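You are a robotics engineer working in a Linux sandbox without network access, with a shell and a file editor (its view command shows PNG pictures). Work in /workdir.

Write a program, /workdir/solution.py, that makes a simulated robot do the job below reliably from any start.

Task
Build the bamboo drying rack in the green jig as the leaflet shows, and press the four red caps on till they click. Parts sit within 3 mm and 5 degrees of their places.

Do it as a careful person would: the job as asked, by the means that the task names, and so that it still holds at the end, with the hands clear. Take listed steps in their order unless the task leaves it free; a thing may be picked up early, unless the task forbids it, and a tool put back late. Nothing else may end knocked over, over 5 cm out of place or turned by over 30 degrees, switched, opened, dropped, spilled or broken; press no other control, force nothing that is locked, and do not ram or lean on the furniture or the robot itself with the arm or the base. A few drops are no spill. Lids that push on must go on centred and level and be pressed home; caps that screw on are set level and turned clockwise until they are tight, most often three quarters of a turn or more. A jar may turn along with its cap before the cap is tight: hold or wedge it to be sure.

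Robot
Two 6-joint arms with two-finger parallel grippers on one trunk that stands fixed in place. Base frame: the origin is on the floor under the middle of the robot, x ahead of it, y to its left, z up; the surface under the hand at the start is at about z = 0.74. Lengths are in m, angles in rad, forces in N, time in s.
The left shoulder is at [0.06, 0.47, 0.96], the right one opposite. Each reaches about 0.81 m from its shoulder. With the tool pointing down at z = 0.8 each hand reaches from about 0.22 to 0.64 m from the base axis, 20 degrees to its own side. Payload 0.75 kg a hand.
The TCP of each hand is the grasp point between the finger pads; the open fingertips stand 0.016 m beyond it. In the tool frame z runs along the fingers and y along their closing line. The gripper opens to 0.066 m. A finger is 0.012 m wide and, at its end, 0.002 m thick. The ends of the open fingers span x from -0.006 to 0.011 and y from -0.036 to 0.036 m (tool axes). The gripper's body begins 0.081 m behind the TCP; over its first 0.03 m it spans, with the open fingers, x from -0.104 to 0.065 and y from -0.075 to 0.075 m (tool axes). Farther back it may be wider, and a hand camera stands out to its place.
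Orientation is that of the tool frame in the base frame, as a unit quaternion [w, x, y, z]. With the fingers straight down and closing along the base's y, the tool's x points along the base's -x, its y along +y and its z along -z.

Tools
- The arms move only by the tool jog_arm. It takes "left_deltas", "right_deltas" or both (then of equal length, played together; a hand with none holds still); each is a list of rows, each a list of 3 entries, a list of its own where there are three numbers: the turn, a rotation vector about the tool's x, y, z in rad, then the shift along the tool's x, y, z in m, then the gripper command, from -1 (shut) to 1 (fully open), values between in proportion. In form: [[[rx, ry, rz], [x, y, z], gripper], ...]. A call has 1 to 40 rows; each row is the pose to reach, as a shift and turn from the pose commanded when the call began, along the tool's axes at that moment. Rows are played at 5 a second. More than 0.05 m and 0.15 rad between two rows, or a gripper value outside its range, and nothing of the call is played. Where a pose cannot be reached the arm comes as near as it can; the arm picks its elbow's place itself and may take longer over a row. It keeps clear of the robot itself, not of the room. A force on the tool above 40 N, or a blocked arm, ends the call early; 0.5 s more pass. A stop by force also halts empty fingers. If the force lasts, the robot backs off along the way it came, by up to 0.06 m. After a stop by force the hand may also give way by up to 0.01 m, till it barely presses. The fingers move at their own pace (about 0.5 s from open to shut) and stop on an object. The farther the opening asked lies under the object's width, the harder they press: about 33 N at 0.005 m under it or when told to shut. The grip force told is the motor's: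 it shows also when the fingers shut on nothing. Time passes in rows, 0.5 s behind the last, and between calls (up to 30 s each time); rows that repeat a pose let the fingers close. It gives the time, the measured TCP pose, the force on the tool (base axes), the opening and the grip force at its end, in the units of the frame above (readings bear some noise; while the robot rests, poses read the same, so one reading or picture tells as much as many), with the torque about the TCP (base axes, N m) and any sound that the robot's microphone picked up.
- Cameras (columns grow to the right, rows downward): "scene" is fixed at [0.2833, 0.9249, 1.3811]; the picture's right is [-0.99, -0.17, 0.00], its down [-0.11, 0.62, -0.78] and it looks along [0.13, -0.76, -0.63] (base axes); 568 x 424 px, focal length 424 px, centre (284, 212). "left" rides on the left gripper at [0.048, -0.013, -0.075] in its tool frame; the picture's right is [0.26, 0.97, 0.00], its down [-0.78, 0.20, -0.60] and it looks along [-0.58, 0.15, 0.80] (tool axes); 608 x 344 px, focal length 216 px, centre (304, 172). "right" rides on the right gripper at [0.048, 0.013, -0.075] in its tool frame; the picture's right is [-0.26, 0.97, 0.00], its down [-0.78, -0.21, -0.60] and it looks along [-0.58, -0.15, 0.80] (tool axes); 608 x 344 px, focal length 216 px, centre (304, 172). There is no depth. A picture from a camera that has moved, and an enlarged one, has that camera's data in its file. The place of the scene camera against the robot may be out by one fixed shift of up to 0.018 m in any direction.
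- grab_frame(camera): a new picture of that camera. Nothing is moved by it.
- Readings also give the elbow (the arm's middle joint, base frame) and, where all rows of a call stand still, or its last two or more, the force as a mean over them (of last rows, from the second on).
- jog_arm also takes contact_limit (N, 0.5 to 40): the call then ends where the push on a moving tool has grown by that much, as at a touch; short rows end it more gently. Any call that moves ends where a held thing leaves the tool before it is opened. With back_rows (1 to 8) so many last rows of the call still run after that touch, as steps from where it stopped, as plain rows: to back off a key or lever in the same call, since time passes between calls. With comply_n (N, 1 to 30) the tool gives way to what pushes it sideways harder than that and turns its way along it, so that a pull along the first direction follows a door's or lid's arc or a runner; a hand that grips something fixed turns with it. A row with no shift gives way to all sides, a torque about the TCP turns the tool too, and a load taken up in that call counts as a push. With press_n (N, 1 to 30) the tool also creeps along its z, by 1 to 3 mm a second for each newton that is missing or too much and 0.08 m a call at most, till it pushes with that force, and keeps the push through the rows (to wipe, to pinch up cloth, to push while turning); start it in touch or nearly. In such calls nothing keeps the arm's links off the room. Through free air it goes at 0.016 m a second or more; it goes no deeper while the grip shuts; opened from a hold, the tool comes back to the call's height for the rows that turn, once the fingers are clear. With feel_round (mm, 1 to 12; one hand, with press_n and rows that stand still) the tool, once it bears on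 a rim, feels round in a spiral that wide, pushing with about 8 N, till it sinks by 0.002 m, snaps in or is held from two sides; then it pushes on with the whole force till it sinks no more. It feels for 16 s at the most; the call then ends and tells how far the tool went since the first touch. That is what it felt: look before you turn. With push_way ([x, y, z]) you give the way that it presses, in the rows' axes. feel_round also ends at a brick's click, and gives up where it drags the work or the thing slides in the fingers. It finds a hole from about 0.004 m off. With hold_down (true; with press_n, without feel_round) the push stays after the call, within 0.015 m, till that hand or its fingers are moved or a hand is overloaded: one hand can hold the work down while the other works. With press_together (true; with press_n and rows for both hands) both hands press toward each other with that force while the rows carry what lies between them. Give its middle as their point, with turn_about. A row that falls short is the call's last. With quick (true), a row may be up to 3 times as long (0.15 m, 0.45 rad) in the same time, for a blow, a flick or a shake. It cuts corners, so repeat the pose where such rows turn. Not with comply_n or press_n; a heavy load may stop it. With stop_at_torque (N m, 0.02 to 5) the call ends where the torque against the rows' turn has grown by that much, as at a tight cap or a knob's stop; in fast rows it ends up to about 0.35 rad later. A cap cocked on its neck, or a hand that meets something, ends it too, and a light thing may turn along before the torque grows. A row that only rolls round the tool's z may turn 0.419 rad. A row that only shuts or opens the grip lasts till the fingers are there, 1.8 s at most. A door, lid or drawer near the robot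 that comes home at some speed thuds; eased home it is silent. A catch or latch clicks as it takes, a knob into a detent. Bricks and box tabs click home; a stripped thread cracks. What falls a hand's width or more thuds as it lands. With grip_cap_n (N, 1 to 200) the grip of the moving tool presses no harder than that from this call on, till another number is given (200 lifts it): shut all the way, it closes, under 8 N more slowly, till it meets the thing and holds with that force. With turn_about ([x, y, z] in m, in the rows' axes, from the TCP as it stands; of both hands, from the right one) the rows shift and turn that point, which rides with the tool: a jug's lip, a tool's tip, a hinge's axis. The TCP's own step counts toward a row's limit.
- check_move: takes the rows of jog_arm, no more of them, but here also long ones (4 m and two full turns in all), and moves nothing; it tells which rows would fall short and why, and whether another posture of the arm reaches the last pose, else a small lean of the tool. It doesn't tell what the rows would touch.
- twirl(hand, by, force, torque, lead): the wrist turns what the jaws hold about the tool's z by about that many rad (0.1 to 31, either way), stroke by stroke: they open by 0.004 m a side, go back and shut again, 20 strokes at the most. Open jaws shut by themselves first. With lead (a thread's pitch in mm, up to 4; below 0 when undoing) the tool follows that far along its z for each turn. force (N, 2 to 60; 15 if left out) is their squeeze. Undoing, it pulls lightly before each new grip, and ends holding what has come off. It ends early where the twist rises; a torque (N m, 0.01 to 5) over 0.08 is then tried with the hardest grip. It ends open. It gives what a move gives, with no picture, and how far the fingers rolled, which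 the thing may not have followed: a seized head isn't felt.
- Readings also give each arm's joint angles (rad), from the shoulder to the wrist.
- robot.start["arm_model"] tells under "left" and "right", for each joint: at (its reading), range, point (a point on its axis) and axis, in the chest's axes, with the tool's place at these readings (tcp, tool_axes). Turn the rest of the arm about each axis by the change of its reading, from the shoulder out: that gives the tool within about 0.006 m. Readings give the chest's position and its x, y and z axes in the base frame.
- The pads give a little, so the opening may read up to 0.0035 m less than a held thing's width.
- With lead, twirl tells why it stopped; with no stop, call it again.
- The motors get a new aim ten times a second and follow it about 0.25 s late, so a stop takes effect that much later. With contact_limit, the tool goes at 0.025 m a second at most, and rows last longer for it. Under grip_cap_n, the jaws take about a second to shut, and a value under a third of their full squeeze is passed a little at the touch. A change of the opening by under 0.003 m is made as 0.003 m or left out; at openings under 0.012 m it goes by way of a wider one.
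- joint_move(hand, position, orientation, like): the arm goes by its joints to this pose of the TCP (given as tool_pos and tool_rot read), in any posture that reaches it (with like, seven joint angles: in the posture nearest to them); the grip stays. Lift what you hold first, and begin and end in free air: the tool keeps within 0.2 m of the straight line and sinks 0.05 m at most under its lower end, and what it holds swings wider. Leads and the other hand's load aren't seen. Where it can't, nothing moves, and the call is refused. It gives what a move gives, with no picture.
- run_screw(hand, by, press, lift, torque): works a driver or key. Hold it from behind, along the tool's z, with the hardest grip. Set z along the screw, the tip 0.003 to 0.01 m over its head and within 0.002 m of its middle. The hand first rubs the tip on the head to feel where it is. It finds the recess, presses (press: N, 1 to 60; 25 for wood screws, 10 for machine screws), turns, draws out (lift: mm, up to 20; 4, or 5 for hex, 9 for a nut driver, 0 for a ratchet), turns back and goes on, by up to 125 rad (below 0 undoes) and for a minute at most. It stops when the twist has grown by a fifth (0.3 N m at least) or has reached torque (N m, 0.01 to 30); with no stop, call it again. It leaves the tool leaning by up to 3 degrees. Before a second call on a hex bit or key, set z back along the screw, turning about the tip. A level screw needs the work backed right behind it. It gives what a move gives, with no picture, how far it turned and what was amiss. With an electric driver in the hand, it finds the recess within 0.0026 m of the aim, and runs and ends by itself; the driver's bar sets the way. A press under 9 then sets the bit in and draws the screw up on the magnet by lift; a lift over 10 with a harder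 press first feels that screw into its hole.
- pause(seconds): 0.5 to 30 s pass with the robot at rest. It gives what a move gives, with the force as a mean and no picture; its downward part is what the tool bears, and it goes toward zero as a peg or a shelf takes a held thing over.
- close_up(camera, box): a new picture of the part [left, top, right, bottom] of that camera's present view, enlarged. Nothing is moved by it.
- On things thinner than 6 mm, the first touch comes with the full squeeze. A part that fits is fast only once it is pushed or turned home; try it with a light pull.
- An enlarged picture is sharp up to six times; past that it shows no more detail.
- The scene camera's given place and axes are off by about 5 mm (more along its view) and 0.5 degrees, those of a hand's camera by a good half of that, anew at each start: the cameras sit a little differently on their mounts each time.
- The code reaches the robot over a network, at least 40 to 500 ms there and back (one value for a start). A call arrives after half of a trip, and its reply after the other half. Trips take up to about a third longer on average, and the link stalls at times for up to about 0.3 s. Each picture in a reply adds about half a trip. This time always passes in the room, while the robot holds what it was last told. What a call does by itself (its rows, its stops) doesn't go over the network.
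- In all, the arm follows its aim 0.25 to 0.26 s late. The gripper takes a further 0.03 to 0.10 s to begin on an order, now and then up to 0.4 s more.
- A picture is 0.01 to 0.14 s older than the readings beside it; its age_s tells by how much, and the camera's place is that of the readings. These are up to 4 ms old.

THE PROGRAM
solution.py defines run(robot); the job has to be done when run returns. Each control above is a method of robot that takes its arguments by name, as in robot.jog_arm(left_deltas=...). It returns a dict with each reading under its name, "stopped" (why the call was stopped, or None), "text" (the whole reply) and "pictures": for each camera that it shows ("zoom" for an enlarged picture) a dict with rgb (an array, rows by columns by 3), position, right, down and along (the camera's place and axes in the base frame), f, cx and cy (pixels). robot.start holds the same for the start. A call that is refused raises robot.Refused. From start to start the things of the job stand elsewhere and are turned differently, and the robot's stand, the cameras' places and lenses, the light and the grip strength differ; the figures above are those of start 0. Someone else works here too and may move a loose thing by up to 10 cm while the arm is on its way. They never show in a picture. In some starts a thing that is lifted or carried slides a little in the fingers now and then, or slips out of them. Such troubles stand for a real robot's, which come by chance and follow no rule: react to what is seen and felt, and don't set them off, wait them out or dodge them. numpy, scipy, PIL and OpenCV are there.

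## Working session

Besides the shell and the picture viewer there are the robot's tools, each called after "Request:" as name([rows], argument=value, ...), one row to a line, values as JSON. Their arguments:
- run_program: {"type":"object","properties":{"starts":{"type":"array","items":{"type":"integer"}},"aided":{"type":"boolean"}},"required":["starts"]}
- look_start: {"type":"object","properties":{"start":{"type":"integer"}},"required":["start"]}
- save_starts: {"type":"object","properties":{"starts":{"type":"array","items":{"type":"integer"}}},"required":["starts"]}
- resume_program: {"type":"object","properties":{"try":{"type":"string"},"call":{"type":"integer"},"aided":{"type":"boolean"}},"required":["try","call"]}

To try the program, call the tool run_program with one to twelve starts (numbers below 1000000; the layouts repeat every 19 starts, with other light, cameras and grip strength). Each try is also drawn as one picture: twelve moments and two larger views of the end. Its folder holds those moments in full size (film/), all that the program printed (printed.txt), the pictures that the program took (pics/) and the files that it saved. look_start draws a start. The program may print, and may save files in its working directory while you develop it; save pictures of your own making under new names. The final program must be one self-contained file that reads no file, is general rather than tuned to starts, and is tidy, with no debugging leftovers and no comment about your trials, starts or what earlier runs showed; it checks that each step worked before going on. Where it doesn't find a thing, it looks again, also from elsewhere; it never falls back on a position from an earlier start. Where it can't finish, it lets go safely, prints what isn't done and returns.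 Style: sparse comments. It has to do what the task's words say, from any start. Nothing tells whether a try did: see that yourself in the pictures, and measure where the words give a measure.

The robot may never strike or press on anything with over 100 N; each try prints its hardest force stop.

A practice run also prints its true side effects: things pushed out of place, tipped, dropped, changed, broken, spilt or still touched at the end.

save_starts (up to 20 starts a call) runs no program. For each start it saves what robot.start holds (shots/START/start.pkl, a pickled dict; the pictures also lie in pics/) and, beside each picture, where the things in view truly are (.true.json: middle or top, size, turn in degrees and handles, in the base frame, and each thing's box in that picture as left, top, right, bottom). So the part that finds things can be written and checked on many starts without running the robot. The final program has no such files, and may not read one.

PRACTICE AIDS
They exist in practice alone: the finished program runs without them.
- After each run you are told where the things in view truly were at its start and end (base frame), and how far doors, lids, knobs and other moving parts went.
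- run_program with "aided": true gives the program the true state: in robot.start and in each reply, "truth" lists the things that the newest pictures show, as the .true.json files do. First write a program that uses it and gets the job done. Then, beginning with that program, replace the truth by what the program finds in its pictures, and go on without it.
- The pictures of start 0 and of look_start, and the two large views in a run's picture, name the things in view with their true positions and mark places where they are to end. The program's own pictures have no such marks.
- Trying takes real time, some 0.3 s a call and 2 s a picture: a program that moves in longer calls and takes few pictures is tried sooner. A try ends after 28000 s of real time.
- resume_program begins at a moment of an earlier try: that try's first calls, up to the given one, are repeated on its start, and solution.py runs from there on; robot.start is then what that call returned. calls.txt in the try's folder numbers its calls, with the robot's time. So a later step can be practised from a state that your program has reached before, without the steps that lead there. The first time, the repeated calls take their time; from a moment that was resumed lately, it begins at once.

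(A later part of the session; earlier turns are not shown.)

```bash
cd /workdir; cat dev/src/g_bench.py dev/src/h_plan.py
```

```text
LOOK_TURNS = [(yaw, lean) for yaw in np.arange(-12, 12) * np.pi / 12 for lean in np.arange(-0.3, 0.65, 0.15)]
LOOK_ROTATIONS = np.array([tool_turn(*turn) for turn in LOOK_TURNS])
LOOK_SIGHTS = unit(np.array([(x, y, 1) for x in (-0.15, -0.3, -0.5, -0.8) for y in (-0.4, 0, 0.4)]))


class Bench(Eyes):
    """Keeps track of the parts."""

    def __init__(self, robot):
        super().__init__(robot)
        self.parts = []
        self.bearers = []
        self.views = []

    @property
    def clear_height(self):
        return self.table + 0.125

    def things(self, *without):
        return [(JIG, self.jig)] + [(part.shape, part.T) for part in self.parts if part not in without]

    def placed(self, kind):
        return [part for part in self.parts if part.kind == kind and part.placed]

    def loose(self, kind):
        return [part for part in self.parts if part.kind == kind and not part.placed]

    def on_jig(self, T):
        return (np.abs(apply(inv(self.jig), T[:3, 3])) < JIG.bounds[1])[:2].all()

    def lookout(self, arm, points, side, distance, yaw):
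        """The best tool pose to see the points from, about that far toward that side and with about that heading."""
        first, lens = self.robot.start["pictures"][arm.hand], arm.lens()
        centre, size = np.array([first["cx"], first["cy"]]), np.array(first["rgb"].shape[1::-1])
        free = unhidden(lens, OPEN, first["f"], centre, size)
        turn, sight, far = (a.ravel() for a in np.meshgrid(np.arange(len(LOOK_TURNS)), np.arange(len(LOOK_SIGHTS)),
                                                           [0.85, 1, 1.2, 1.5, 1.9]))
        T = np.tile(np.eye(4), (len(turn), 1, 1))
        T[:, :3, :3] = R = LOOK_ROTATIONS[turn]
        back = -np.einsum("nij,nj->ni", R, LOOK_SIGHTS[sight])
        T[:, :3, 3] = p = points.mean(0) + back * distance * far[:, None] - R @ lens[:3, 3]
        effort = arm.effort(T)
        fine = np.isfinite(effort) & (p[:, 2] > self.table + 0.115) & (arm.side * p[:, 1] > -0.2)
        fine &= (p[:, 0] > 0.18) & (p[:, 0] < self.jig[0, 3] + 0.2)
        T, turn, back, far, effort = T[fine], turn[fine], back[fine], far[fine], effort[fine]
        X = apply(inv(lens), (points - T[:, None, :3, 3]) @ T[:, :3, :3])
        uv = (first["f"] * X[..., :2] / np.maximum(X[..., 2:], 1e-3) + centre).astype(int)
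        inside = ((uv > 8) & (uv < size - 8)).all(-1)
        uv *= inside[..., None]
        shown = (inside & (free[uv[..., 1], uv[..., 0]] > 0)).mean(1)
        yaws, leans = np.array(LOOK_TURNS)[turn].T
        cost = 1.2 * np.log(far) + 2 * norm(back - unit(np.array(side)), axis=1) - 5 * shown + 0.1 * effort
        cost += 0.25 * np.abs(wrap(yaws - yaw)) + 0.2 * np.abs(leans)
        for i in np.argsort(cost)[:200]:
            if arm.posture(T[i]) is not None:
                return T[i]
        raise Trouble("a place is out of sight")

    def take_over(self, arm):
        self.park(self.other(arm))

    def look(self, arm, points, side=(0, 0, 1), distance=0.22, yaw=None):
        self.take_over(arm)
        goal = self.lookout(arm, points, side, distance, heading(arm.tool) + np.pi if yaw is None else yaw)
        arm.opening = OPEN
        self.travel(arm, goal, self.clear_height)
        return self.frame(arm, points, 22)

    def look_down(self, x, y, half, arm=None):
        arm = arm or self.arms["left" if y > 0 else "right"]
        steps = np.linspace(-half, half, 6)
        points = np.array([(x + dx, y + dy, self.table + 0.01) for dx in steps for dy in steps])
        return self.look(arm, points, distance=2.4 * half, yaw=0)

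    def survey(self, wide=False, expected=()):
        """Looks over the whole table and lists the loose parts anew."""
        x, y = self.jig[:2, 3]
        columns = np.array([0.56, 0.33, 0.11, -0.11, -0.33, -0.56] if wide else [0.44, 0.22, 0, -0.22, -0.44])
        rows = (-0.07, 0.08, 0.23) if wide else (-0.01, 0.2)
        views = [self.look_down(x + dx, y + dy, 0.14)
                 for i, dy in enumerate(columns) for dx in rows[::(-1) ** i]]
        chart = Chart((x - 0.24, y - 0.68), (0.64, 1.32), self.table + 0.014, 0.003)
        for view in views:
            chart.add(view)
        expected = list(expected) + [(part.kind, part.T) for part in self.parts if not part.placed]
        self.parts = [part for part in self.parts if part.placed]
        for kind in SHAPES:
            guesses = [T for name, T in expected if name == kind]
            for guess in guesses + [settled(SHAPES[kind], T, self.things()) for T in candidates(chart, kind, self.table)]:
                known = self.placed(kind) + self.loose(kind)
                beyond = guess[0, 3] > x + (0.24 if kind == "slat" else 0.38)
                if len(known) == COUNTS[kind] or beyond or any(overlap(part.T, guess, kind) for part in known):
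                    continue
                T = confirm(kind, guess, views, self.things(), 1 * MM, (4 if kind in THIN else 1.5) * MM)
                if T is None or any(overlap(part.T, T, kind) for part in known):
                    continue
                if kind != "slat" or self.on_jig(T) or stands_out(views, SHAPES[kind], T, self.things()):
                    self.parts.append(Part(kind, T))
        self.bearers = self.bearers or [part.T for part in self.loose("slat")
                                        if part.T[2, 3] > self.table + 0.008 and abs(part.T[2, 0]) < 0.04]
        trace("survey", self, chart, views)

    def views_of(self, arm, part, yaw=None):
        shape = part.shape
        points = apply(part.T, np.vstack([shape.core, shape.pegs, shape.bounds, shape.bounds * [1, -1, 1]]))
        across = unit(np.cross([0, 0, 1], part.T[:3, 0]))
        if part.kind == "cap":
            points = part.middle + 0.025 * np.array([(1, 0, 0), (-1, 0, 0), (0, 1, 0), (0, -1, 0), (0, 0, 0)])
            across = unit(np.cross([0, 0, 1], part.middle - arm.shoulder))
        distance = 0.2 if shape.length < 0.25 else 0.23
        self.views = [self.look(arm, points, [0, 0, 1] + s * 0.35 * across, distance, yaw) for s in (-1, 1)]
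        return self.views

    def measure(self, part, views, *guesses):
        for guess in (part.T, *guesses):
            T = confirm(part.kind, guess, views, self.things(part), 0.35 * MM, (1.5 if part.kind == "cap" else 4) * MM)
            if T is not None:
                part.T = T
                return
        raise Trouble(f"a {part.kind} is not where it was expected")

    def anchor(self, view, *without, held=()):
        """The small shift by which the jig and the rack lie off in this view; the view is corrected by it."""
        riders = [(part.shape, part.T) for part in self.parts if part.placed and part not in without]
        hiding = [(part.shape, part.T) for part in self.parts if not part.placed or part in without] + list(held)
        spread = np.r_[[1.5 * MM] * 3, [0.15 * DEG] * 3]
        fit = Fit(JIG, self.jig, [view], spread, nearby(hiding, self.jig), (4, 2, 1), riders=riders)
        off = fit.T @ inv(self.jig)
        view.T = inv(off) @ view.T
        return off


# ---------------------------------------------------------------- grips

TIP = 0.016
LEANS = np.arange(-20, 51, 5) * DEG
GRIP_OPENINGS = (0.044, 0.038, 0.033)
BODY = np.array([(x, y, -0.081) for x in np.linspace(-0.104, 0.065, 12) for y in np.linspace(-0.075, 0.075, 11)])
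Carry = namedtuple("Carry", "cost arm grip end opening")


def finger_points(opening):
    return np.array([(x * (0.006 + 0.22 * back), side * (opening / 2 + y * (0.003 + 0.5 * back)), TIP - back)
                     for back in (0, 0.006, 0.013, 0.021, 0.03, 0.04, 0.055)
                     for x in (-1, 0, 1) for y in (0, 1) for side in (-1, 1)])


def grip_at(x, floor, yaw, lean, back):
    """The tool pose that has its pads, that far behind their tips, at x and the tips' lowest edge at the floor."""
    R = tool_turn(yaw, lean)
    z = floor + back * np.cos(lean) + 0.006 * abs(np.sin(lean))
    return pose(R, np.array([x, 0, z]) - R @ [0, 0, TIP - back])


@lru_cache
def grips(kind, by_dowel=False):
    """Tool poses in the part's frame, and their costs."""
    round_about = np.arange(24) * np.pi / 12
    if kind == "cap":
        found = [(grip_at(0, 0.005, yaw, lean, 0.006), (lean / 0.4) ** 2)
                 for yaw in round_about for lean in LEANS[LEANS > -0.01]]
    elif by_dowel:
        found = [(grip_at(x, 0.024, yaw, lean, 0.01), (lean / 0.5) ** 2 + 2 * np.cos(yaw) ** 2)
                 for x in (-DOWEL_X, DOWEL_X) for yaw in round_about for lean in LEANS[LEANS > -0.01]]
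    else:
        floor, best = (0.001 if kind in THIN else 0.003), (0.021 if kind in ("rail", "cover") else 0)
        found = [(grip_at(x, floor, yaw, lean, 0.004), (lean / 0.45) ** 2 + ((abs(x) - best) / 0.028) ** 2
                  + 1.5 * (kind == "cover" and x * np.cos(yaw) >= 0))
                 for x in np.arange(-2, 3) * 0.021 for yaw in (0, np.pi) for lean in LEANS]
    return tuple(np.array(column) for column in zip(*found))


def variants(kind, T):
    count = 24 if kind == "cap" else 2
    return np.array([T @ pose(rz(2 * np.pi * i / count)) for i in range(count)])


def as_gripped(part):
    """The pose by which to set the fingers: a strip that lies rolled is taken across its corners."""
    roll = roll_of(part.T)
    if abs(roll) < 4 * DEG or part.kind not in THIN:
        return rolled(part.T, part.shape, -roll)
    if abs(roll) < 12 * DEG:
        return part.T
    kept = np.sign(roll) * np.clip(abs(roll) - 20 * DEG, 0, 20 * DEG)
    lowest = HALF_WIDTH * abs(np.sin(roll)) + part.shape.height / 2 * (np.cos(roll) - np.cos(kept))
    return shift(z=0.022 * abs(np.sin(kept)) - lowest) @ rolled(part.T, part.shape, kept - roll)


class Planner(Bench):
    """Chooses arm and grip for a part, and a stop on the way where one hand cannot do it alone."""

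    def __init__(self, robot):
        super().__init__(robot)
        self.failed_grips = []

    def room(self, tool, opening, things):
        """How much room the open hand has in that pose."""
        fingers, body = apply(tool, finger_points(opening)), apply(tool, BODY)
        gaps = [body[:, 2].min() - self.table - 0.016]
        for shape, T in nearby(things, tool, 0.33):
            gaps += [shape.distance(apply(inv(T), fingers)).min(), shape.distance(apply(inv(T), body)).min() - 0.012]
        return min(gaps)

    def opening_for(self, tool, things):
        for margin in (0.004, 0.002, 0):
            for opening in GRIP_OPENINGS:
                if self.room(tool, opening, things) > margin:
                    return opening
        return None

    def reachable(self, arm, tool):
        return arm.posture(tool) is not None and arm.posture(shift(z=self.clear_height - tool[2, 3]) @ tool) is not None

    def carry(self, part, start, ends, end_costs=0.0, by_dowel=False, extra=0.0):
        """The best way for one hand to bring the part from the start to one of the ends, or None."""
        G, costs = grips(part.kind, by_dowel)
        arms, things = list(self.arms.values()), self.things(part)
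        table = np.array([costs + extra + arm.effort(start @ G) + arm.effort(ends[:, None] @ G) for arm in arms])
        table += np.reshape(end_costs, (-1, 1))
        for _ in range(150):
            a, e, g = np.unravel_index(table.argmin(), table.shape)
            if not np.isfinite(table[a, e, g]):
                break
            opening = self.opening_for(start @ G[g], things) if self.reachable(arms[a], start @ G[g]) else None
            if opening is None:
                table[a, :, g] = np.inf
            elif self.room(ends[e] @ G[g], 0.03, things) < -0.001 or not self.reachable(arms[a], ends[e] @ G[g]):
                table[a, e, g] = np.inf
            else:
                return Carry(table[a, e, g], arms[a], G[g], ends[e], opening)
        return None

    def onward_costs(self, kind, stops, ends, end_costs=0.0):
        """What it costs to bring a part from each of the stops on to the best of the ends."""
        G, costs = grips(kind)
        return np.min([(costs + (arm.effort(ends[:, None] @ G) + np.reshape(end_costs, (-1, 1))).min(0)
                        + arm.effort(stops[:, None] @ G)).min(1) for arm in self.arms.values()], axis=0)

    def footprint(self, part, margin):
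        length, width = part.shape.bounds[1, :2] + margin
        return np.array([(x, y, 0) for x in np.linspace(-length, length, int(length / 0.005) + 2)
                         for y in np.linspace(-width, width, 5)])

    def vacant(self, part, T, margin):
        P = apply(T, self.footprint(part, margin)) + [0, 0, 0.004]
        return all(shape.distance(apply(inv(S), P)).min() > 0.002 for shape, S in nearby(self.things(part), T))

    def rests(self, part):
        """Known places where the part can be laid down."""
        stops = []
        if part.kind == "foot":
            stops = [self.jig @ pose(rz(yaw), (x, y, 0)) for x in (-0.05, 0, 0.05) for y in np.arange(-3, 4) * 0.025
                     for yaw in np.arange(24) * np.pi / 12]
            stops = [T for T in stops if (np.abs(apply(inv(self.jig) @ T, self.footprint(part, 0))[:, :2]) < [0.125, 0.15]).all()]
        if part.kind == "slat":
            on_teeth = [self.jig @ shift(0, k * NOTCH_PITCH, 0.034) for k in (-1.5, -0.5, 0.5, 1.5)]
            stops = [T for S in on_teeth + self.bearers for T in variants("slat", pose(rz(heading(S)), S[:3, 3]))]
        return [T for T in stops if self.vacant(part, T, 0.007)]

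    def bare_spots(self, part, around):
        """Places on the bare table near a point, after a fresh look."""
        chart = Chart(around - 0.25, (0.5, 0.5), self.table, 0.004)
        for dx in (-0.07, 0.07):
            chart.add(self.look_down(around[0] + dx, around[1], 0.14))
        bare = cv2.blur(chart.evidence(TABLE, FOOT), (2, 2)) > 0
        outline, stops = self.footprint(part, 0.012), []
        turns = [0] if part.kind == "cap" else np.arange(12) * np.pi / 6
        step = 0.01 if part.kind == "cap" else 0.025
        for x in np.arange(max(around[0] - 0.15, self.jig[0, 3] - 0.1), min(around[0] + 0.15, self.jig[0, 3] + 0.2), step):
            for y in np.arange(-0.15, 0.15, step) + around[1]:
                for turn in turns:
                    T = pose(rz(turn), (x, y, self.table))
                    i, j = np.clip((apply(T, outline)[:, :2] - chart.corner) / chart.cell + 0.5, 0, len(bare) - 1).astype(int).T
                    if bare[i, j].mean() > 0.97 and self.vacant(part, T, 0.012):
                        stops.append(T)
        return stops

    def relay(self, part, stops, target, extra, twice=False):
        """The best way to one of the stops from which the part can be taken to the target, or to a second stop."""
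        if not stops:
            return None
        kind, stops, ends = part.kind, np.array(stops), variants(part.kind, target)
        onward = self.onward_costs(kind, stops, ends)
        if twice:
            onward = self.onward_costs(kind, stops, stops, onward)
            onward += 30 * norm(stops[:, :2, 3] - target[:2, 3], axis=1)
        start = as_gripped(part)
        order = np.argsort(onward + 1e-3 * norm(stops[:, :3, 3] - start[:3, 3], axis=1))[:150 if kind == "cap" else 1200]
        stops, onward = stops[order], onward[order]
        if kind == "cap":
            stops, onward = np.concatenate([variants("cap", T) for T in stops]), np.repeat(onward, 24)
        for _ in range(10):
            way = self.carry(part, start, stops, onward, extra=extra)
            if way is None and kind == "foot":
                way = self.carry(part, start, stops, onward, by_dowel=True)
            if way is None or twice or self.carry(part, way.end, ends):
                return way
            onward[norm(stops[:, :3, 3] - way.end[:3, 3], axis=1) < 0.005] = np.inf
        return None

    def detour(self, part, target, extra):
        """The way to a stop, for a part that no hand can take straight to the target."""
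        stops = self.rests(part)
        way = self.relay(part, stops, target, extra)
        for around in (np.array([self.jig[0, 3], self.jig[1, 3] / 2 - 0.1]), part.middle[:2]):
            if way is None:
                stops += self.bare_spots(part, around)
                way = self.relay(part, stops, target, extra)
        return way or self.relay(part, stops, target, extra, twice=True)

    def direct(self, part, target, extra=0.0):
        if abs(roll_of(part.T)) > 12 * DEG:
            return None
        return self.carry(part, as_gripped(part), variants(part.kind, target), extra=extra)

    def grip_costs(self, part):
        """Extra costs for grips like those that failed, and for fingers that would come down on clutter beside a cap."""
        tools = as_gripped(part) @ grips(part.kind)[0]
        costs = sum(4 * np.exp(-(norm(tools[:, :3, 3] - T[:3, 3], axis=1) / 0.018) ** 2
                               - 6 * (1 - (tools[:, :3, 1] @ T[:3, 1]) ** 2)) for T in self.failed_grips)
        if part.kind != "cap":
            return costs
        tips = np.array([(x, s * y, TIP, 1) for x in (-0.005, 0.005) for y in (0.017, 0.023, 0.029) for s in (-1, 1)])
        P = (tools @ tips.T).transpose(0, 2, 1)[..., :3]
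        P[..., 2] = part.T[2, 3]
        bare = np.max([view.likeness(view.colours(view.project(P)))[..., [TABLE, FOOT]].sum(-1) for view in self.views], axis=0)
        return costs + 5 * (1 - bare.mean(1))
```

```bash
cd /workdir; cat dev/src/i_build.py
```

```text
# ---------------------------------------------------------------- handling

# How far above its seat a part first meets what guides it in, and how far from its middle those guides are.
ENTRY = {"foot": 0.006, "rail": 0.036, "slat": 0.008, "cover": 0.02, "cap": 0.012}
GUIDE_X = {"rail": HOLE_X, "slat": DOWEL_X, "cover": HOLE_X, "cap": 0.0}
RUN_UP = 0.018
SWINGS = np.array([1, 1, -1, -1, 1, 1, -1, -1, 0]) * 1.2 * DEG
# A foot goes in with one corner first: that corner's x, y and z in mm, roll and pitch in degrees, push and weight in N.
SLIDE = [(-2.5, -2.5, 1.5, 12, 2.3, 0, 0), (1.5, 1.5, 0, 12, 2.3, 0, 1.5), (1.5, 1.5, 0, 12, 1, 3.5, 2.5),
         (1, 1.5, 0, 0, 0, 2.5, 5), (0, 0, 0, 0, 0, 0, 4)]


# Where the parts belong in the jig's frame, in the leaflet's order.
SEATS = ([("foot", shift(y=y)) for y in (-HOLE_X, HOLE_X)]
         + [("rail", pose(rz(np.pi / 2), (x, 0, 0.018))) for x in (DOWEL_X, -DOWEL_X)]
         + [("slat", shift(0, k * NOTCH_PITCH, 0.026)) for k in (2, 1, 0, -1, -2)]
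         + [("cover", pose(rz(np.pi / 2), (x, 0, 0.034))) for x in (DOWEL_X, -DOWEL_X)]
         + [("cap", shift(x, y, 0.042)) for y in (HOLE_X, -HOLE_X) for x in (DOWEL_X, -DOWEL_X)])
# How a part may lie off between the pads: held firmly, pivoted, slid, and held by a dowel or by its corners.
FIRM = np.array([1.2 * MM, 0.5 * MM, 1 * MM, 1.2 * DEG, 0.7 * DEG, 0.4 * DEG])
PIVOTED = np.array([1.2 * MM, 0.5 * MM, 2.5 * MM, 1.5 * DEG, 6 * DEG, 0.4 * DEG])
SLID = np.array([10 * MM, 0.6 * MM, 4 * MM, 2 * DEG, 4 * DEG, 0.5 * DEG])
ASKEW = np.array([5 * MM, 5 * MM, 4 * MM, 12 * DEG, 6 * DEG, 4 * DEG])
SEARCH = np.array([(0, 0), (0, 0), (1, 1), (-1, -1), (1, -1), (-1, 1)]) * MM


def clicked(arm):
    return "snap" in arm.heard or "click" in arm.heard


def pinched(part, held, gap):
    """The pose in the hand, centred between the pads and squared up to them."""
    x, _, z = apply(inv(held), [0, 0, 0.011])
    if part.kind == "cap" or part.kind == "foot" and gap < 0.015:
        pinch, closing = [round(x / DOWEL_X) * DOWEL_X, 0, z], held[1, :3] * [1, 1, 0]
    else:
        pinch, closing = [x, 0, part.shape.height / 2], held[1, :3] * [0, 1, abs(held[1, 2]) > 0.15]
    R = rot(np.cross(held[:3, :3] @ unit(closing), [0, 1, 0])) @ held[:3, :3]
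    return pose(R, apply(held, pinch) * [1, 0, 1] - R @ pinch)


class Builder(Planner):
    """Takes, carries and seats the parts."""

    def __init__(self, robot):
        super().__init__(robot)
        self.held = None
        self.origin = None
        self.play = 1.2 * MM

    def target(self, kind, seat):
        """The seat, moved to suit the parts under it as they really lie."""
        T = self.jig @ seat
        if kind == "foot":
            return T
        if kind == "slat":
            guides = [apply(rail.T, [k * NOTCH_PITCH, 0, 0.008]) for rail in self.placed("rail") for k in range(-2, 3)]
        else:
            guides = [apply(foot.T, [x, 0, 0.05]) for foot in self.placed("foot") for x in (-DOWEL_X, DOWEL_X)]
        local = apply(inv(T), guides)
        if kind == "cap":
            return T @ shift(*local[norm(local[:, :2], axis=1).argmin(), :2])
        a, b = sorted(local[np.abs(local[:, 1]) < 0.02, :2].tolist())
        x, y = np.mean([a, b], axis=0)
        return T @ pose(rz(np.arctan2(b[1] - a[1], b[0] - a[0])), (x / 2 if kind == "slat" else x, y, 0))

    def lower(self, arm, goal, entry=0.0, within=None):
        """Steers down to the entry above the goal, and lingers there until it is within so much sideways.

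        Ends at a touch; returns the height that is left."""
        free, lingered, asked, last = 0.8 + 1.2 / norm(arm.tool[:2, 3] - arm.shoulder[:2]), 0, 0.0, None
        for _ in range(60):
            tool = arm.tool
            miss, turn = goal[:3, 3] - tool[:3, 3], rotvec(goal[:3, :3] @ tool[:3, :3].T)
            left = -miss[2]
            trace("lower", arm, miss, turn, free)
            if asked and last[0] - left > 0.7 * asked:
                free = max(free, min(arm.force[2], free + 0.7))
                arm.note_trail(last[1])
            elif arm.force[2] > free + (6 if last is None else 2.5):
                break
            aligned = within is None or lingered > 6 or norm(miss[:2]) + 0.07 * abs(turn[2]) < within
            if left < entry + 0.5 * MM or within and aligned and left < entry + 3 * MM:
                break
            asked, last = min(np.clip((left - entry) / 3, 1.5 * MM, 6 * MM), left + 0.3 * MM), (left, arm.q)
            if not aligned and left < entry + 4 * MM:
                asked, lingered = 0, lingered + 1
            asked += np.clip(-arm.lag, 0, 4 * MM)
            arm.nudge(np.r_[0.6 * miss[:2], -asked], 0.6 * turn * (norm(turn) > 0.23 * DEG))
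        return left

    def sink(self, arm, goal):
        """Goes straight down until it bears on something; returns the height that is left above the goal."""
        firm, last = 4 + 1.2 / norm(arm.tool[:2, 3] - arm.shoulder[:2]), np.inf
        for _ in range(20):
            left = arm.tool[2, 3] - goal[2, 3]
            trace("lower", arm, goal[:3, 3] - arm.tool[:3, 3], np.zeros(3), firm)
            if left < 0 or arm.force[2] > firm + 6 * (last - left > 1.5 * MM):
                break
            arm.nudge([0, 0, -np.clip(left / 2, 3 * MM, 6 * MM)])
            last = left
        return left

    def slide(self, arm, goal):
        """Steers sideways to the goal."""
        way = unit((goal - arm.tool)[:3, 3] * [1, 1, 0])
        arm.take_up(way)
        for _ in range(12):
            miss = (goal - arm.tool)[:3, 3] * [1, 1, 0]
            trace("lower", arm, goal[:3, 3] - arm.tool[:3, 3], np.zeros(3), 1)
            if miss @ way < 0.3 * MM:
                break
            arm.nudge(0.5 * miss + 0.2 * MM * way)

    def draw_out(self, arm, goal):
        """Steers straight up to the goal."""
        if norm((goal - arm.tool)[:2, 3]) > 1.5 * MM:
            self.slide(arm, goal)
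        arm.take_up((0, 0, 1))
        for _ in range(30):
            miss = goal[:3, 3] - arm.tool[:3, 3]
            trace("lower", arm, miss, np.zeros(3), 0)
            if miss[2] < 0:
                break
            arm.nudge(np.r_[0.6 * miss[:2], 3 * MM])

    def stir(self, arm, part, rim, held):
        """Bears lightly on the rim and circles wider and wider. Tells whether both ends dropped in, and the hold."""
        arm.nudge([0, 0, (rim - arm.tool @ held)[2, 3] - MM], rows=2)
        start, push = arm.command, arm.yielding(np.array([0, 0, -2.5]))
        out = unit((start[:3, 3] - arm.shoulder) * [1, 1, 0])
        axes = np.array([5 * MM * out, np.cross([0, 0, 9 * MM], out)])
        level = (rim @ inv(held))[2, 3]
        for lap in range(7):
            path = []
            for i, swing in enumerate(SWINGS * (part.kind != "cap")):
                t = lap + (i + 1) / len(SWINGS)
                step = min(t / 5, 1) * np.array([np.cos(np.pi * t), np.sin(np.pi * t)]) @ axes
                path.append(moved(start, min(t, 1) * push + np.r_[step[:2], -0.5 * MM * t, 0, 0, swing]))
            arm.play(path)
            trace("peck", part.kind, "stirred", arm.tool[2, 3] - level)
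            if arm.tool[2, 3] < level - 3.5 * MM:
                held = self.in_hand(arm, part, arm.picture())
                T = inv(rim) @ arm.tool @ held
                tilt = GUIDE_X[part.kind] * abs(T[2, 0])
                trace("peck", part.kind, "high end", T[2, 3] + tilt)
                if T[2, 3] + tilt < -2 * MM:
                    return True, held
                if tilt > 6 * MM:
                    break
        return False, held

    def check_hold(self, arm):
        if arm.gap < 0.003:
            raise Trouble(f"the {arm.hand} hand is empty")

    def check_place(self, arm, part):
        """Makes sure, from just above it, that the part still lies where it was measured."""
        view = arm.picture()
        spread = np.array([0.001, 0.002, 0.001, 0.02, 0.005, 0.01])
        fit = Fit(part.shape, part.T, [view], spread, nearby(self.things(part), part.T), (4, 2))
        colour = resemblance([view], part.shape.core, part.shape.material, (part.shape, fit.T), [])[1]
        if part.kind == "foot":
            colour = max(colour, resemblance([view], part.shape.pegs, DOWEL, (part.shape, fit.T), [])[1], 0.3)
        aside = np.abs(apply(inv(part.T) @ fit.T, part.shape.core) - part.shape.core)[:, 1].max()
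        trace("pregrasp", part, fit, 0, colour)
        if fit.share + colour < 0.8 or aside > 0.0035:
            raise Trouble(f"a {part.kind} has been moved")

    def rise(self, arm):
        arm.take_up((0, 0, 1))
        arm.move(shift(z=self.clear_height - arm.tool[2, 3]) @ arm.tool, pace=0.02)

    def grasp(self, part, way):
        arm, goal = way.arm, as_gripped(part) @ way.grip
        self.take_over(arm)
        arm.opening = way.opening
        self.travel(arm, shift(z=0.03 + part.shape.height / 2) @ goal, self.clear_height)
        self.check_place(arm, part)
        self.failed_grips.append(goal)
        if self.lower(arm, goal) > 0.004:
            raise Trouble(f"the fingers did not get round a {part.kind}")
        arm.set_fingers(0)
        self.check_hold(arm)
        self.held, self.origin = pinched(part, inv(arm.tool) @ part.T, arm.gap), None
        trace("picked", arm, part, self.held)
        self.failed_grips.pop()

    def pick(self, part, way):
        self.grasp(part, way)
        self.origin = way.arm.tool
        self.rise(way.arm)

    def in_hand(self, arm, part, view):
        """Measures how the part lies between the fingers."""
        self.check_hold(arm)
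        tool = view.tool()
        turn = pose(rz(np.arctan2(-self.held[1, 0], self.held[1, 1]) * (part.kind == "cap")))
        guess, others = tool @ self.held @ turn, nearby(self.things(part), tool)
        askew = part.kind != "cap" and (arm.gap < 0.015 or abs(self.held[1, 2]) > 0.15)
        fit = firm = Fit(part.shape, guess, [view], FIRM, others, (4, 2, 1))
        trace("in_hand", "in_hand", fit, guess)
        for spread, x in ((ASKEW if askew else PIVOTED, 0), (SLID, 0), (SLID, -0.008), (SLID, 0.008)):
            loose = Fit(part.shape, guess, [view], spread, others, (12, 8, 4, 2, 1), guess @ shift(x))
            if loose.share > fit.share + 0.04 and loose.support > fit.support + 4:
                fit = loose
                trace("in_hand", "LOOSE %.0f" % (spread[0] * 1e3), fit, guess)
            if fit.share > 0.93:
                break
        if fit is not firm:
            self.held = pinched(part, inv(tool) @ fit.T @ inv(turn), arm.gap)
        if fit.share < 0.35:
            raise Trouble(f"a {part.kind} has shifted in the hand")
        return inv(tool) @ fit.T @ inv(turn)

    def let_go(self, arm, opening=0.04):
        arm.take_up()
        arm.set_fingers(opening)
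        self.rise(arm)

    def lay_down(self, part, way):
        arm = way.arm
        self.travel(arm, shift(z=0.07) @ way.end @ way.grip, self.clear_height)
        held = self.in_hand(arm, part, arm.picture())
        flat = rolled(held, part.shape, -roll_of(way.end @ way.grip @ held)) if part.kind in THIN else held
        goal = way.end @ inv(flat)
        arm.move(shift(z=0.03) @ goal, pace=0.02)
        self.lower(arm, goal, 0.003)
        self.sink(arm, shift(z=-0.014) @ goal)
        part.T = arm.tool @ flat
        part.T[2, 3] = part.T[2, 3] if part.kind in THIN else way.end[2, 3]
        self.let_go(arm, way.opening)

    def sight(self, arm, part):
        """One picture tells how the part lies in the hand and by how much its seat lies off."""
        view = arm.picture()
        held = self.in_hand(arm, part, view)
        off = self.anchor(view, part, held=[(part.shape, view.tool() @ held)])
        trace("anchor", off, self.jig, part, view.tool() @ held)
        return held, off

    def tipped(self, end, held, side):
        signs = np.array([1 if inv(held)[0, 3] > 0 else -1, side, 1])
        corner = signs * [SHAPES["foot"].length / 2, HALF_WIDTH, 0]
        return [end @ shift(*corner + signs * at * MM) @ pose(ry(signs[0] * pitch * DEG) @ rx(-side * roll * DEG))
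                @ shift(*-corner) @ inv(held) for *at, roll, pitch, _, _ in SLIDE]

    def bear(self, arm, T, force):
        """Brings the tool toward T, pushing with that force."""
        arm.glide(arm.motor_pose(T, force)[0], (0.25, 0.5, 0.75, 1, 1))

    def slide_in(self, arm, part, end, held):
        """Sets one corner of a foot into the pocket, slides it up to the walls and lays it flat."""
        side = min((-1, 1), key=lambda s: arm.effort(self.tipped(end, held, s)[0]))
        arm.move(shift(z=0.006 + RUN_UP) @ self.tipped(end, held, side)[0], pace=0.015)
        held, off = self.sight(arm, part)
        path = self.tipped(off @ end, held, side)
        self.lower(arm, path[0])
        self.origin = None
        toward = unit((path[1] - path[0])[:3, 3] * [1, 1, 0])
        for T, (*_, push, weight) in zip(path[1:], SLIDE[1:]):
            self.bear(arm, T, push * toward - [0, 0, weight])
            trace("slide", arm, T)
        return inv(off) @ arm.tool @ held

    def press(self, arm, goal):
        """Pushes straight down, harder and harder, till the cap clicks."""
        for push in (9, 13, 17, 22, 27, 32, 0):
            push *= not clicked(arm)
            self.bear(arm, shift(z=arm.tool[2, 3] - goal[2, 3]) @ goal, [0, 0, -push])
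            trace("press", arm, goal)
            if not push:
                return clicked(arm)

    def insert(self, arm, part, end, held):
        """Lowers the part into its seat; where it stays on the rim, lifts it and tries again."""
        kind, entry, origin = part.kind, ENTRY[part.kind], self.origin
        arm.heard = ""
        for aside in SEARCH:
            above = shift(z=entry + RUN_UP) @ end @ inv(held)
            arm.move(shift(z=0.02) @ above, above, pace=0.01)
            held, off = self.sight(arm, part)
            seat = off @ end
            aside = aside - 0.4 * MM * unit(arm.tool[:2, 3] - arm.shoulder[:2])
            self.lower(arm, shift(*aside) @ seat @ inv(held), entry + 0.5 * MM, MM)
            self.origin = None
            entered, held = self.stir(arm, part, shift(z=entry) @ seat, held)
            goal = seat @ inv(held)
            if entered:
                arm.take_up((0, 0, -1))
                left = self.lower(arm, goal, 1 * MM)
                if left > 2 * MM:
                    left = self.sink(arm, goal)
                trace("peck", kind, "in", left)
                if left < (entry - 4 * MM if kind == "cap" else 3 * MM):
                    if kind == "cap":
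                        self.press(arm, goal)
                    return self.centre(arm, part, end) if kind == "slat" else inv(off) @ arm.tool @ held
            tilt = GUIDE_X[kind] * abs((arm.tool @ held)[2, 0])
            self.draw_out(arm, shift(z=entry + tilt + 2 * MM) @ goal)
            self.origin = origin
        raise Trouble(f"a {kind} did not go in")

    def centre(self, arm, part, end):
        """Slides a slat along its notches to the middle."""
        arm.take_up()
        held, off = self.sight(arm, part)
        for _ in range(3):
            miss = (off @ end - arm.tool @ held)[:3, 3]
            if abs(miss @ end[:3, 0]) < 0.5 * MM:
                break
            self.slide(arm, shift(*miss) @ arm.tool)
        return inv(off) @ arm.tool @ held

    def fit_in(self, part, way):
        arm = way.arm
        self.travel(arm, shift(z=ENTRY[part.kind] + 0.05) @ way.end @ inv(self.held), self.clear_height)
        held = self.in_hand(arm, part, arm.picture())
        part.T = (self.slide_in if part.kind == "foot" else self.insert)(arm, part, way.end, held)
        trace("seated", arm, part, way.end)
        self.let_go(arm, min(way.opening, 0.04))

    def press_home(self, arm, part):
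        """Presses with the shut fingertips on a cap that stands on its dowel."""
        tools = part.T @ shift(z=0.013) @ grips("cap")[0]
        goal = tools[(grips("cap")[1] + arm.effort(tools)).argmin()]
        self.take_over(arm)
        arm.opening, arm.heard = 0, ""
        self.travel(arm, shift(z=0.025) @ goal, self.clear_height)
        self.lower(arm, goal)
        self.press(arm, goal)
        self.rise(arm)

    def sits(self, part, seat, lengthwise=3.5 * MM):
        T = inv(self.jig @ seat) @ part.T
        x, y, z = np.abs(T[:3, 3])
        if part.kind == "cap":
            return max(x, y, z) < 3 * MM
        half = part.shape.length / 2
        return (x < lengthwise and y + half * abs(T[1, 0]) < 3.5 * MM and z < 3.2 * MM
                and half * abs(T[2, 0]) < 1.9 * MM and abs(roll_of(T)) < 7 * DEG)

    def refine(self, part, guess, views):
        """Fits a part that is known to lie flat in its seat."""
        spread = np.array([(3 if part.kind == "slat" else 0.7) * MM, 0.7 * MM, 0.2 * MM, 0.002, 0.001, 0.004])
        others = nearby(self.things(part), guess)
        part.T = Fit(part.shape, guess, views, spread, others, (2, 1), part.T, 0.2 * MM).T

    def judge(self, part, seat, views):
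        """Measures a part that lies at the seat; it counts as placed if it sits there."""
        left_at, part.seat = part.T, None
        part.T = target = min(variants(part.kind, self.target(part.kind, seat)), key=lambda T: norm(T - left_at))
        self.measure(part, views, left_at)
        if self.sits(part, seat):
            self.refine(part, target, views)
            if part.kind != "slat" or abs((inv(target) @ part.T)[0, 3]) < self.play:
                part.seat = seat
        trace("verify", self, part, seat)

    def follow_guides(self, views):
        """Feet and rails have some play, so they are measured again."""
        for part in self.placed("foot") + self.placed("rail"):
            self.refine(part, part.T, views)

    def verify(self, arm, part, seat):
        views = self.views_of(arm, part)
        for view in views:
            self.anchor(view, part)
        self.judge(part, seat, views)
        if part.placed and part.kind in ("rail", "slat", "cover"):
            self.follow_guides(views)

    def review(self):
        """Looks the rack over; a slat or a top part that has left its seat counts as loose again."""
        placed = [part for kind in SHAPES for part in self.placed(kind)]
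        if not placed:
            return
        points = apply(self.jig, [(x, y, 0.03) for x in np.linspace(-0.1, 0.1, 5) for y in np.linspace(-0.14, 0.14, 5)])
        arm = self.nearest_arm(self.jig[:3, 3])
        views = [self.look(arm, points, side, 0.25) for side in ((0, 0.3, 1), (-0.3, 0, 1), (0, -0.3, 1))]
        for view in views:
            self.anchor(view, *placed)
        self.follow_guides(views)
        for part in placed:
            if part.kind in ("slat", placed[-1].kind):
                with suppress(Trouble):
                    self.judge(part, part.seat, views)

    def nearest_arm(self, point):
        return min(self.arms.values(), key=lambda arm: norm(arm.shoulder - point))

    def choose(self, kind, target):
        for wide in (None, False, True):
            if wide is not None:
                self.survey(wide, [(kind, target)])
            if self.loose(kind):
                parts = [part for part in self.loose(kind) if overlap(target, part.T, kind)] or self.loose(kind)
                ways = [(self.direct(part, target), part) for part in parts]
                return min(ways, key=lambda w: w[0].cost if w[0] else 100 + norm(w[1].middle - target[:3, 3]))
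        raise Missing(f"no {kind} was found")

    def step(self, kind, seat):
        """Brings one part a step nearer to the seat."""
        target = self.target(kind, seat)
        way, part = self.choose(kind, target)
        arm = way.arm if way else self.nearest_arm(part.middle)
        if norm(part.T[:3, 3] - target[:3, 3]) < (0.008 if kind == "cap" else 0.005):
            if kind == "cap":
                self.press_home(arm, part)
            self.verify(arm, part, seat)
        else:
            self.measure(part, self.views_of(arm, part, heading(part.T @ way.grip) + np.pi if way else None))
        if part.placed:
            return
        extra = self.grip_costs(part)
        way = self.direct(part, target, extra)
        trace("way", part, way, "direct")
        if way and kind == "slat" and self.sits(part, seat, 0.012):
            self.grasp(part, way)
            part.T = self.centre(way.arm, part, way.end)
            self.let_go(way.arm, min(way.opening, 0.04))
        elif kind == "slat" and self.placed("cover"):
            raise Trouble("a slat is out of place under the covers")
        elif way:
            self.pick(part, way)
            self.fit_in(part, way)
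        if way:
            if kind != "cap" or clicked(way.arm):
                self.verify(way.arm, part, seat)
            return
        way = self.detour(part, target, extra)
        trace("way", part, way, "relay")
        if way is None:
            raise Trouble(f"a {kind} is out of reach")
        self.pick(part, way)
        self.lay_down(part, way)

    def free_hands(self):
        """Puts back what is still held, unless it has entered its seat; opens both hands and raises them."""
        for arm in self.arms.values():
            for attempt in range(4):
                try:
                    if arm.opening == 0 and arm.gap > 0.003 and self.origin is not None and attempt < 2:
                        self.travel(arm, shift(z=0.04) @ self.origin, self.clear_height)
                        self.lower(arm, self.origin)
                    if arm.opening == 0:
                        arm.set_fingers(0.04)
                    if arm.tool[2, 3] < self.clear_height - 0.02:
                        arm.nudge([0, 0, self.clear_height - arm.command[2, 3]], rows=8)
                    break
                except Trouble as trouble:
                    print(f"Trouble: {trouble}.")

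    def open_seats(self, count=None):
        return [(kind, seat) for kind, seat in SEATS[:count] if not any(part.seat is seat for part in self.parts)]

    def fill(self, count):
        """Fills the first so many seats in their order."""
        tries, lost = Counter(), False
        while self.open_seats(count):
            kind, seat = self.open_seats(count)[0]
            tries[id(seat)] += 1
            if tries[id(seat)] > 12:
                raise Missing(f"a {kind} could not be seated")
            try:
                if lost:
                    self.free_hands()
                    self.review()
                    self.survey(expected=[(kind, self.target(kind, seat))])
                lost = False
                self.step(*self.open_seats(count)[0])
            except Trouble as trouble:
                print(f"Trouble: {trouble}.")
                lost = True

    def build(self):
        self.find_jig()
        self.calibrate()
        self.survey()
        for count in (sum(kind in ("foot", "rail", "slat") for kind, _ in SEATS), len(SEATS)):
            for self.play in np.array([1.3, 1.6, 1.9, 2.2]) * MM:
                self.fill(count)
                self.review()
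                if not self.open_seats(count):
                    break
        self.fill(len(SEATS))


def run(robot):
    builder = Builder(robot)
    try:
        builder.build()
    except (Trouble, Missing, robot.Refused) as trouble:
        print(f"Stopped: {trouble}. Not done: {', '.join(kind for kind, _ in builder.open_seats())}.")
        builder.free_hands()
    for arm in builder.arms.values():
        builder.park(arm)
```

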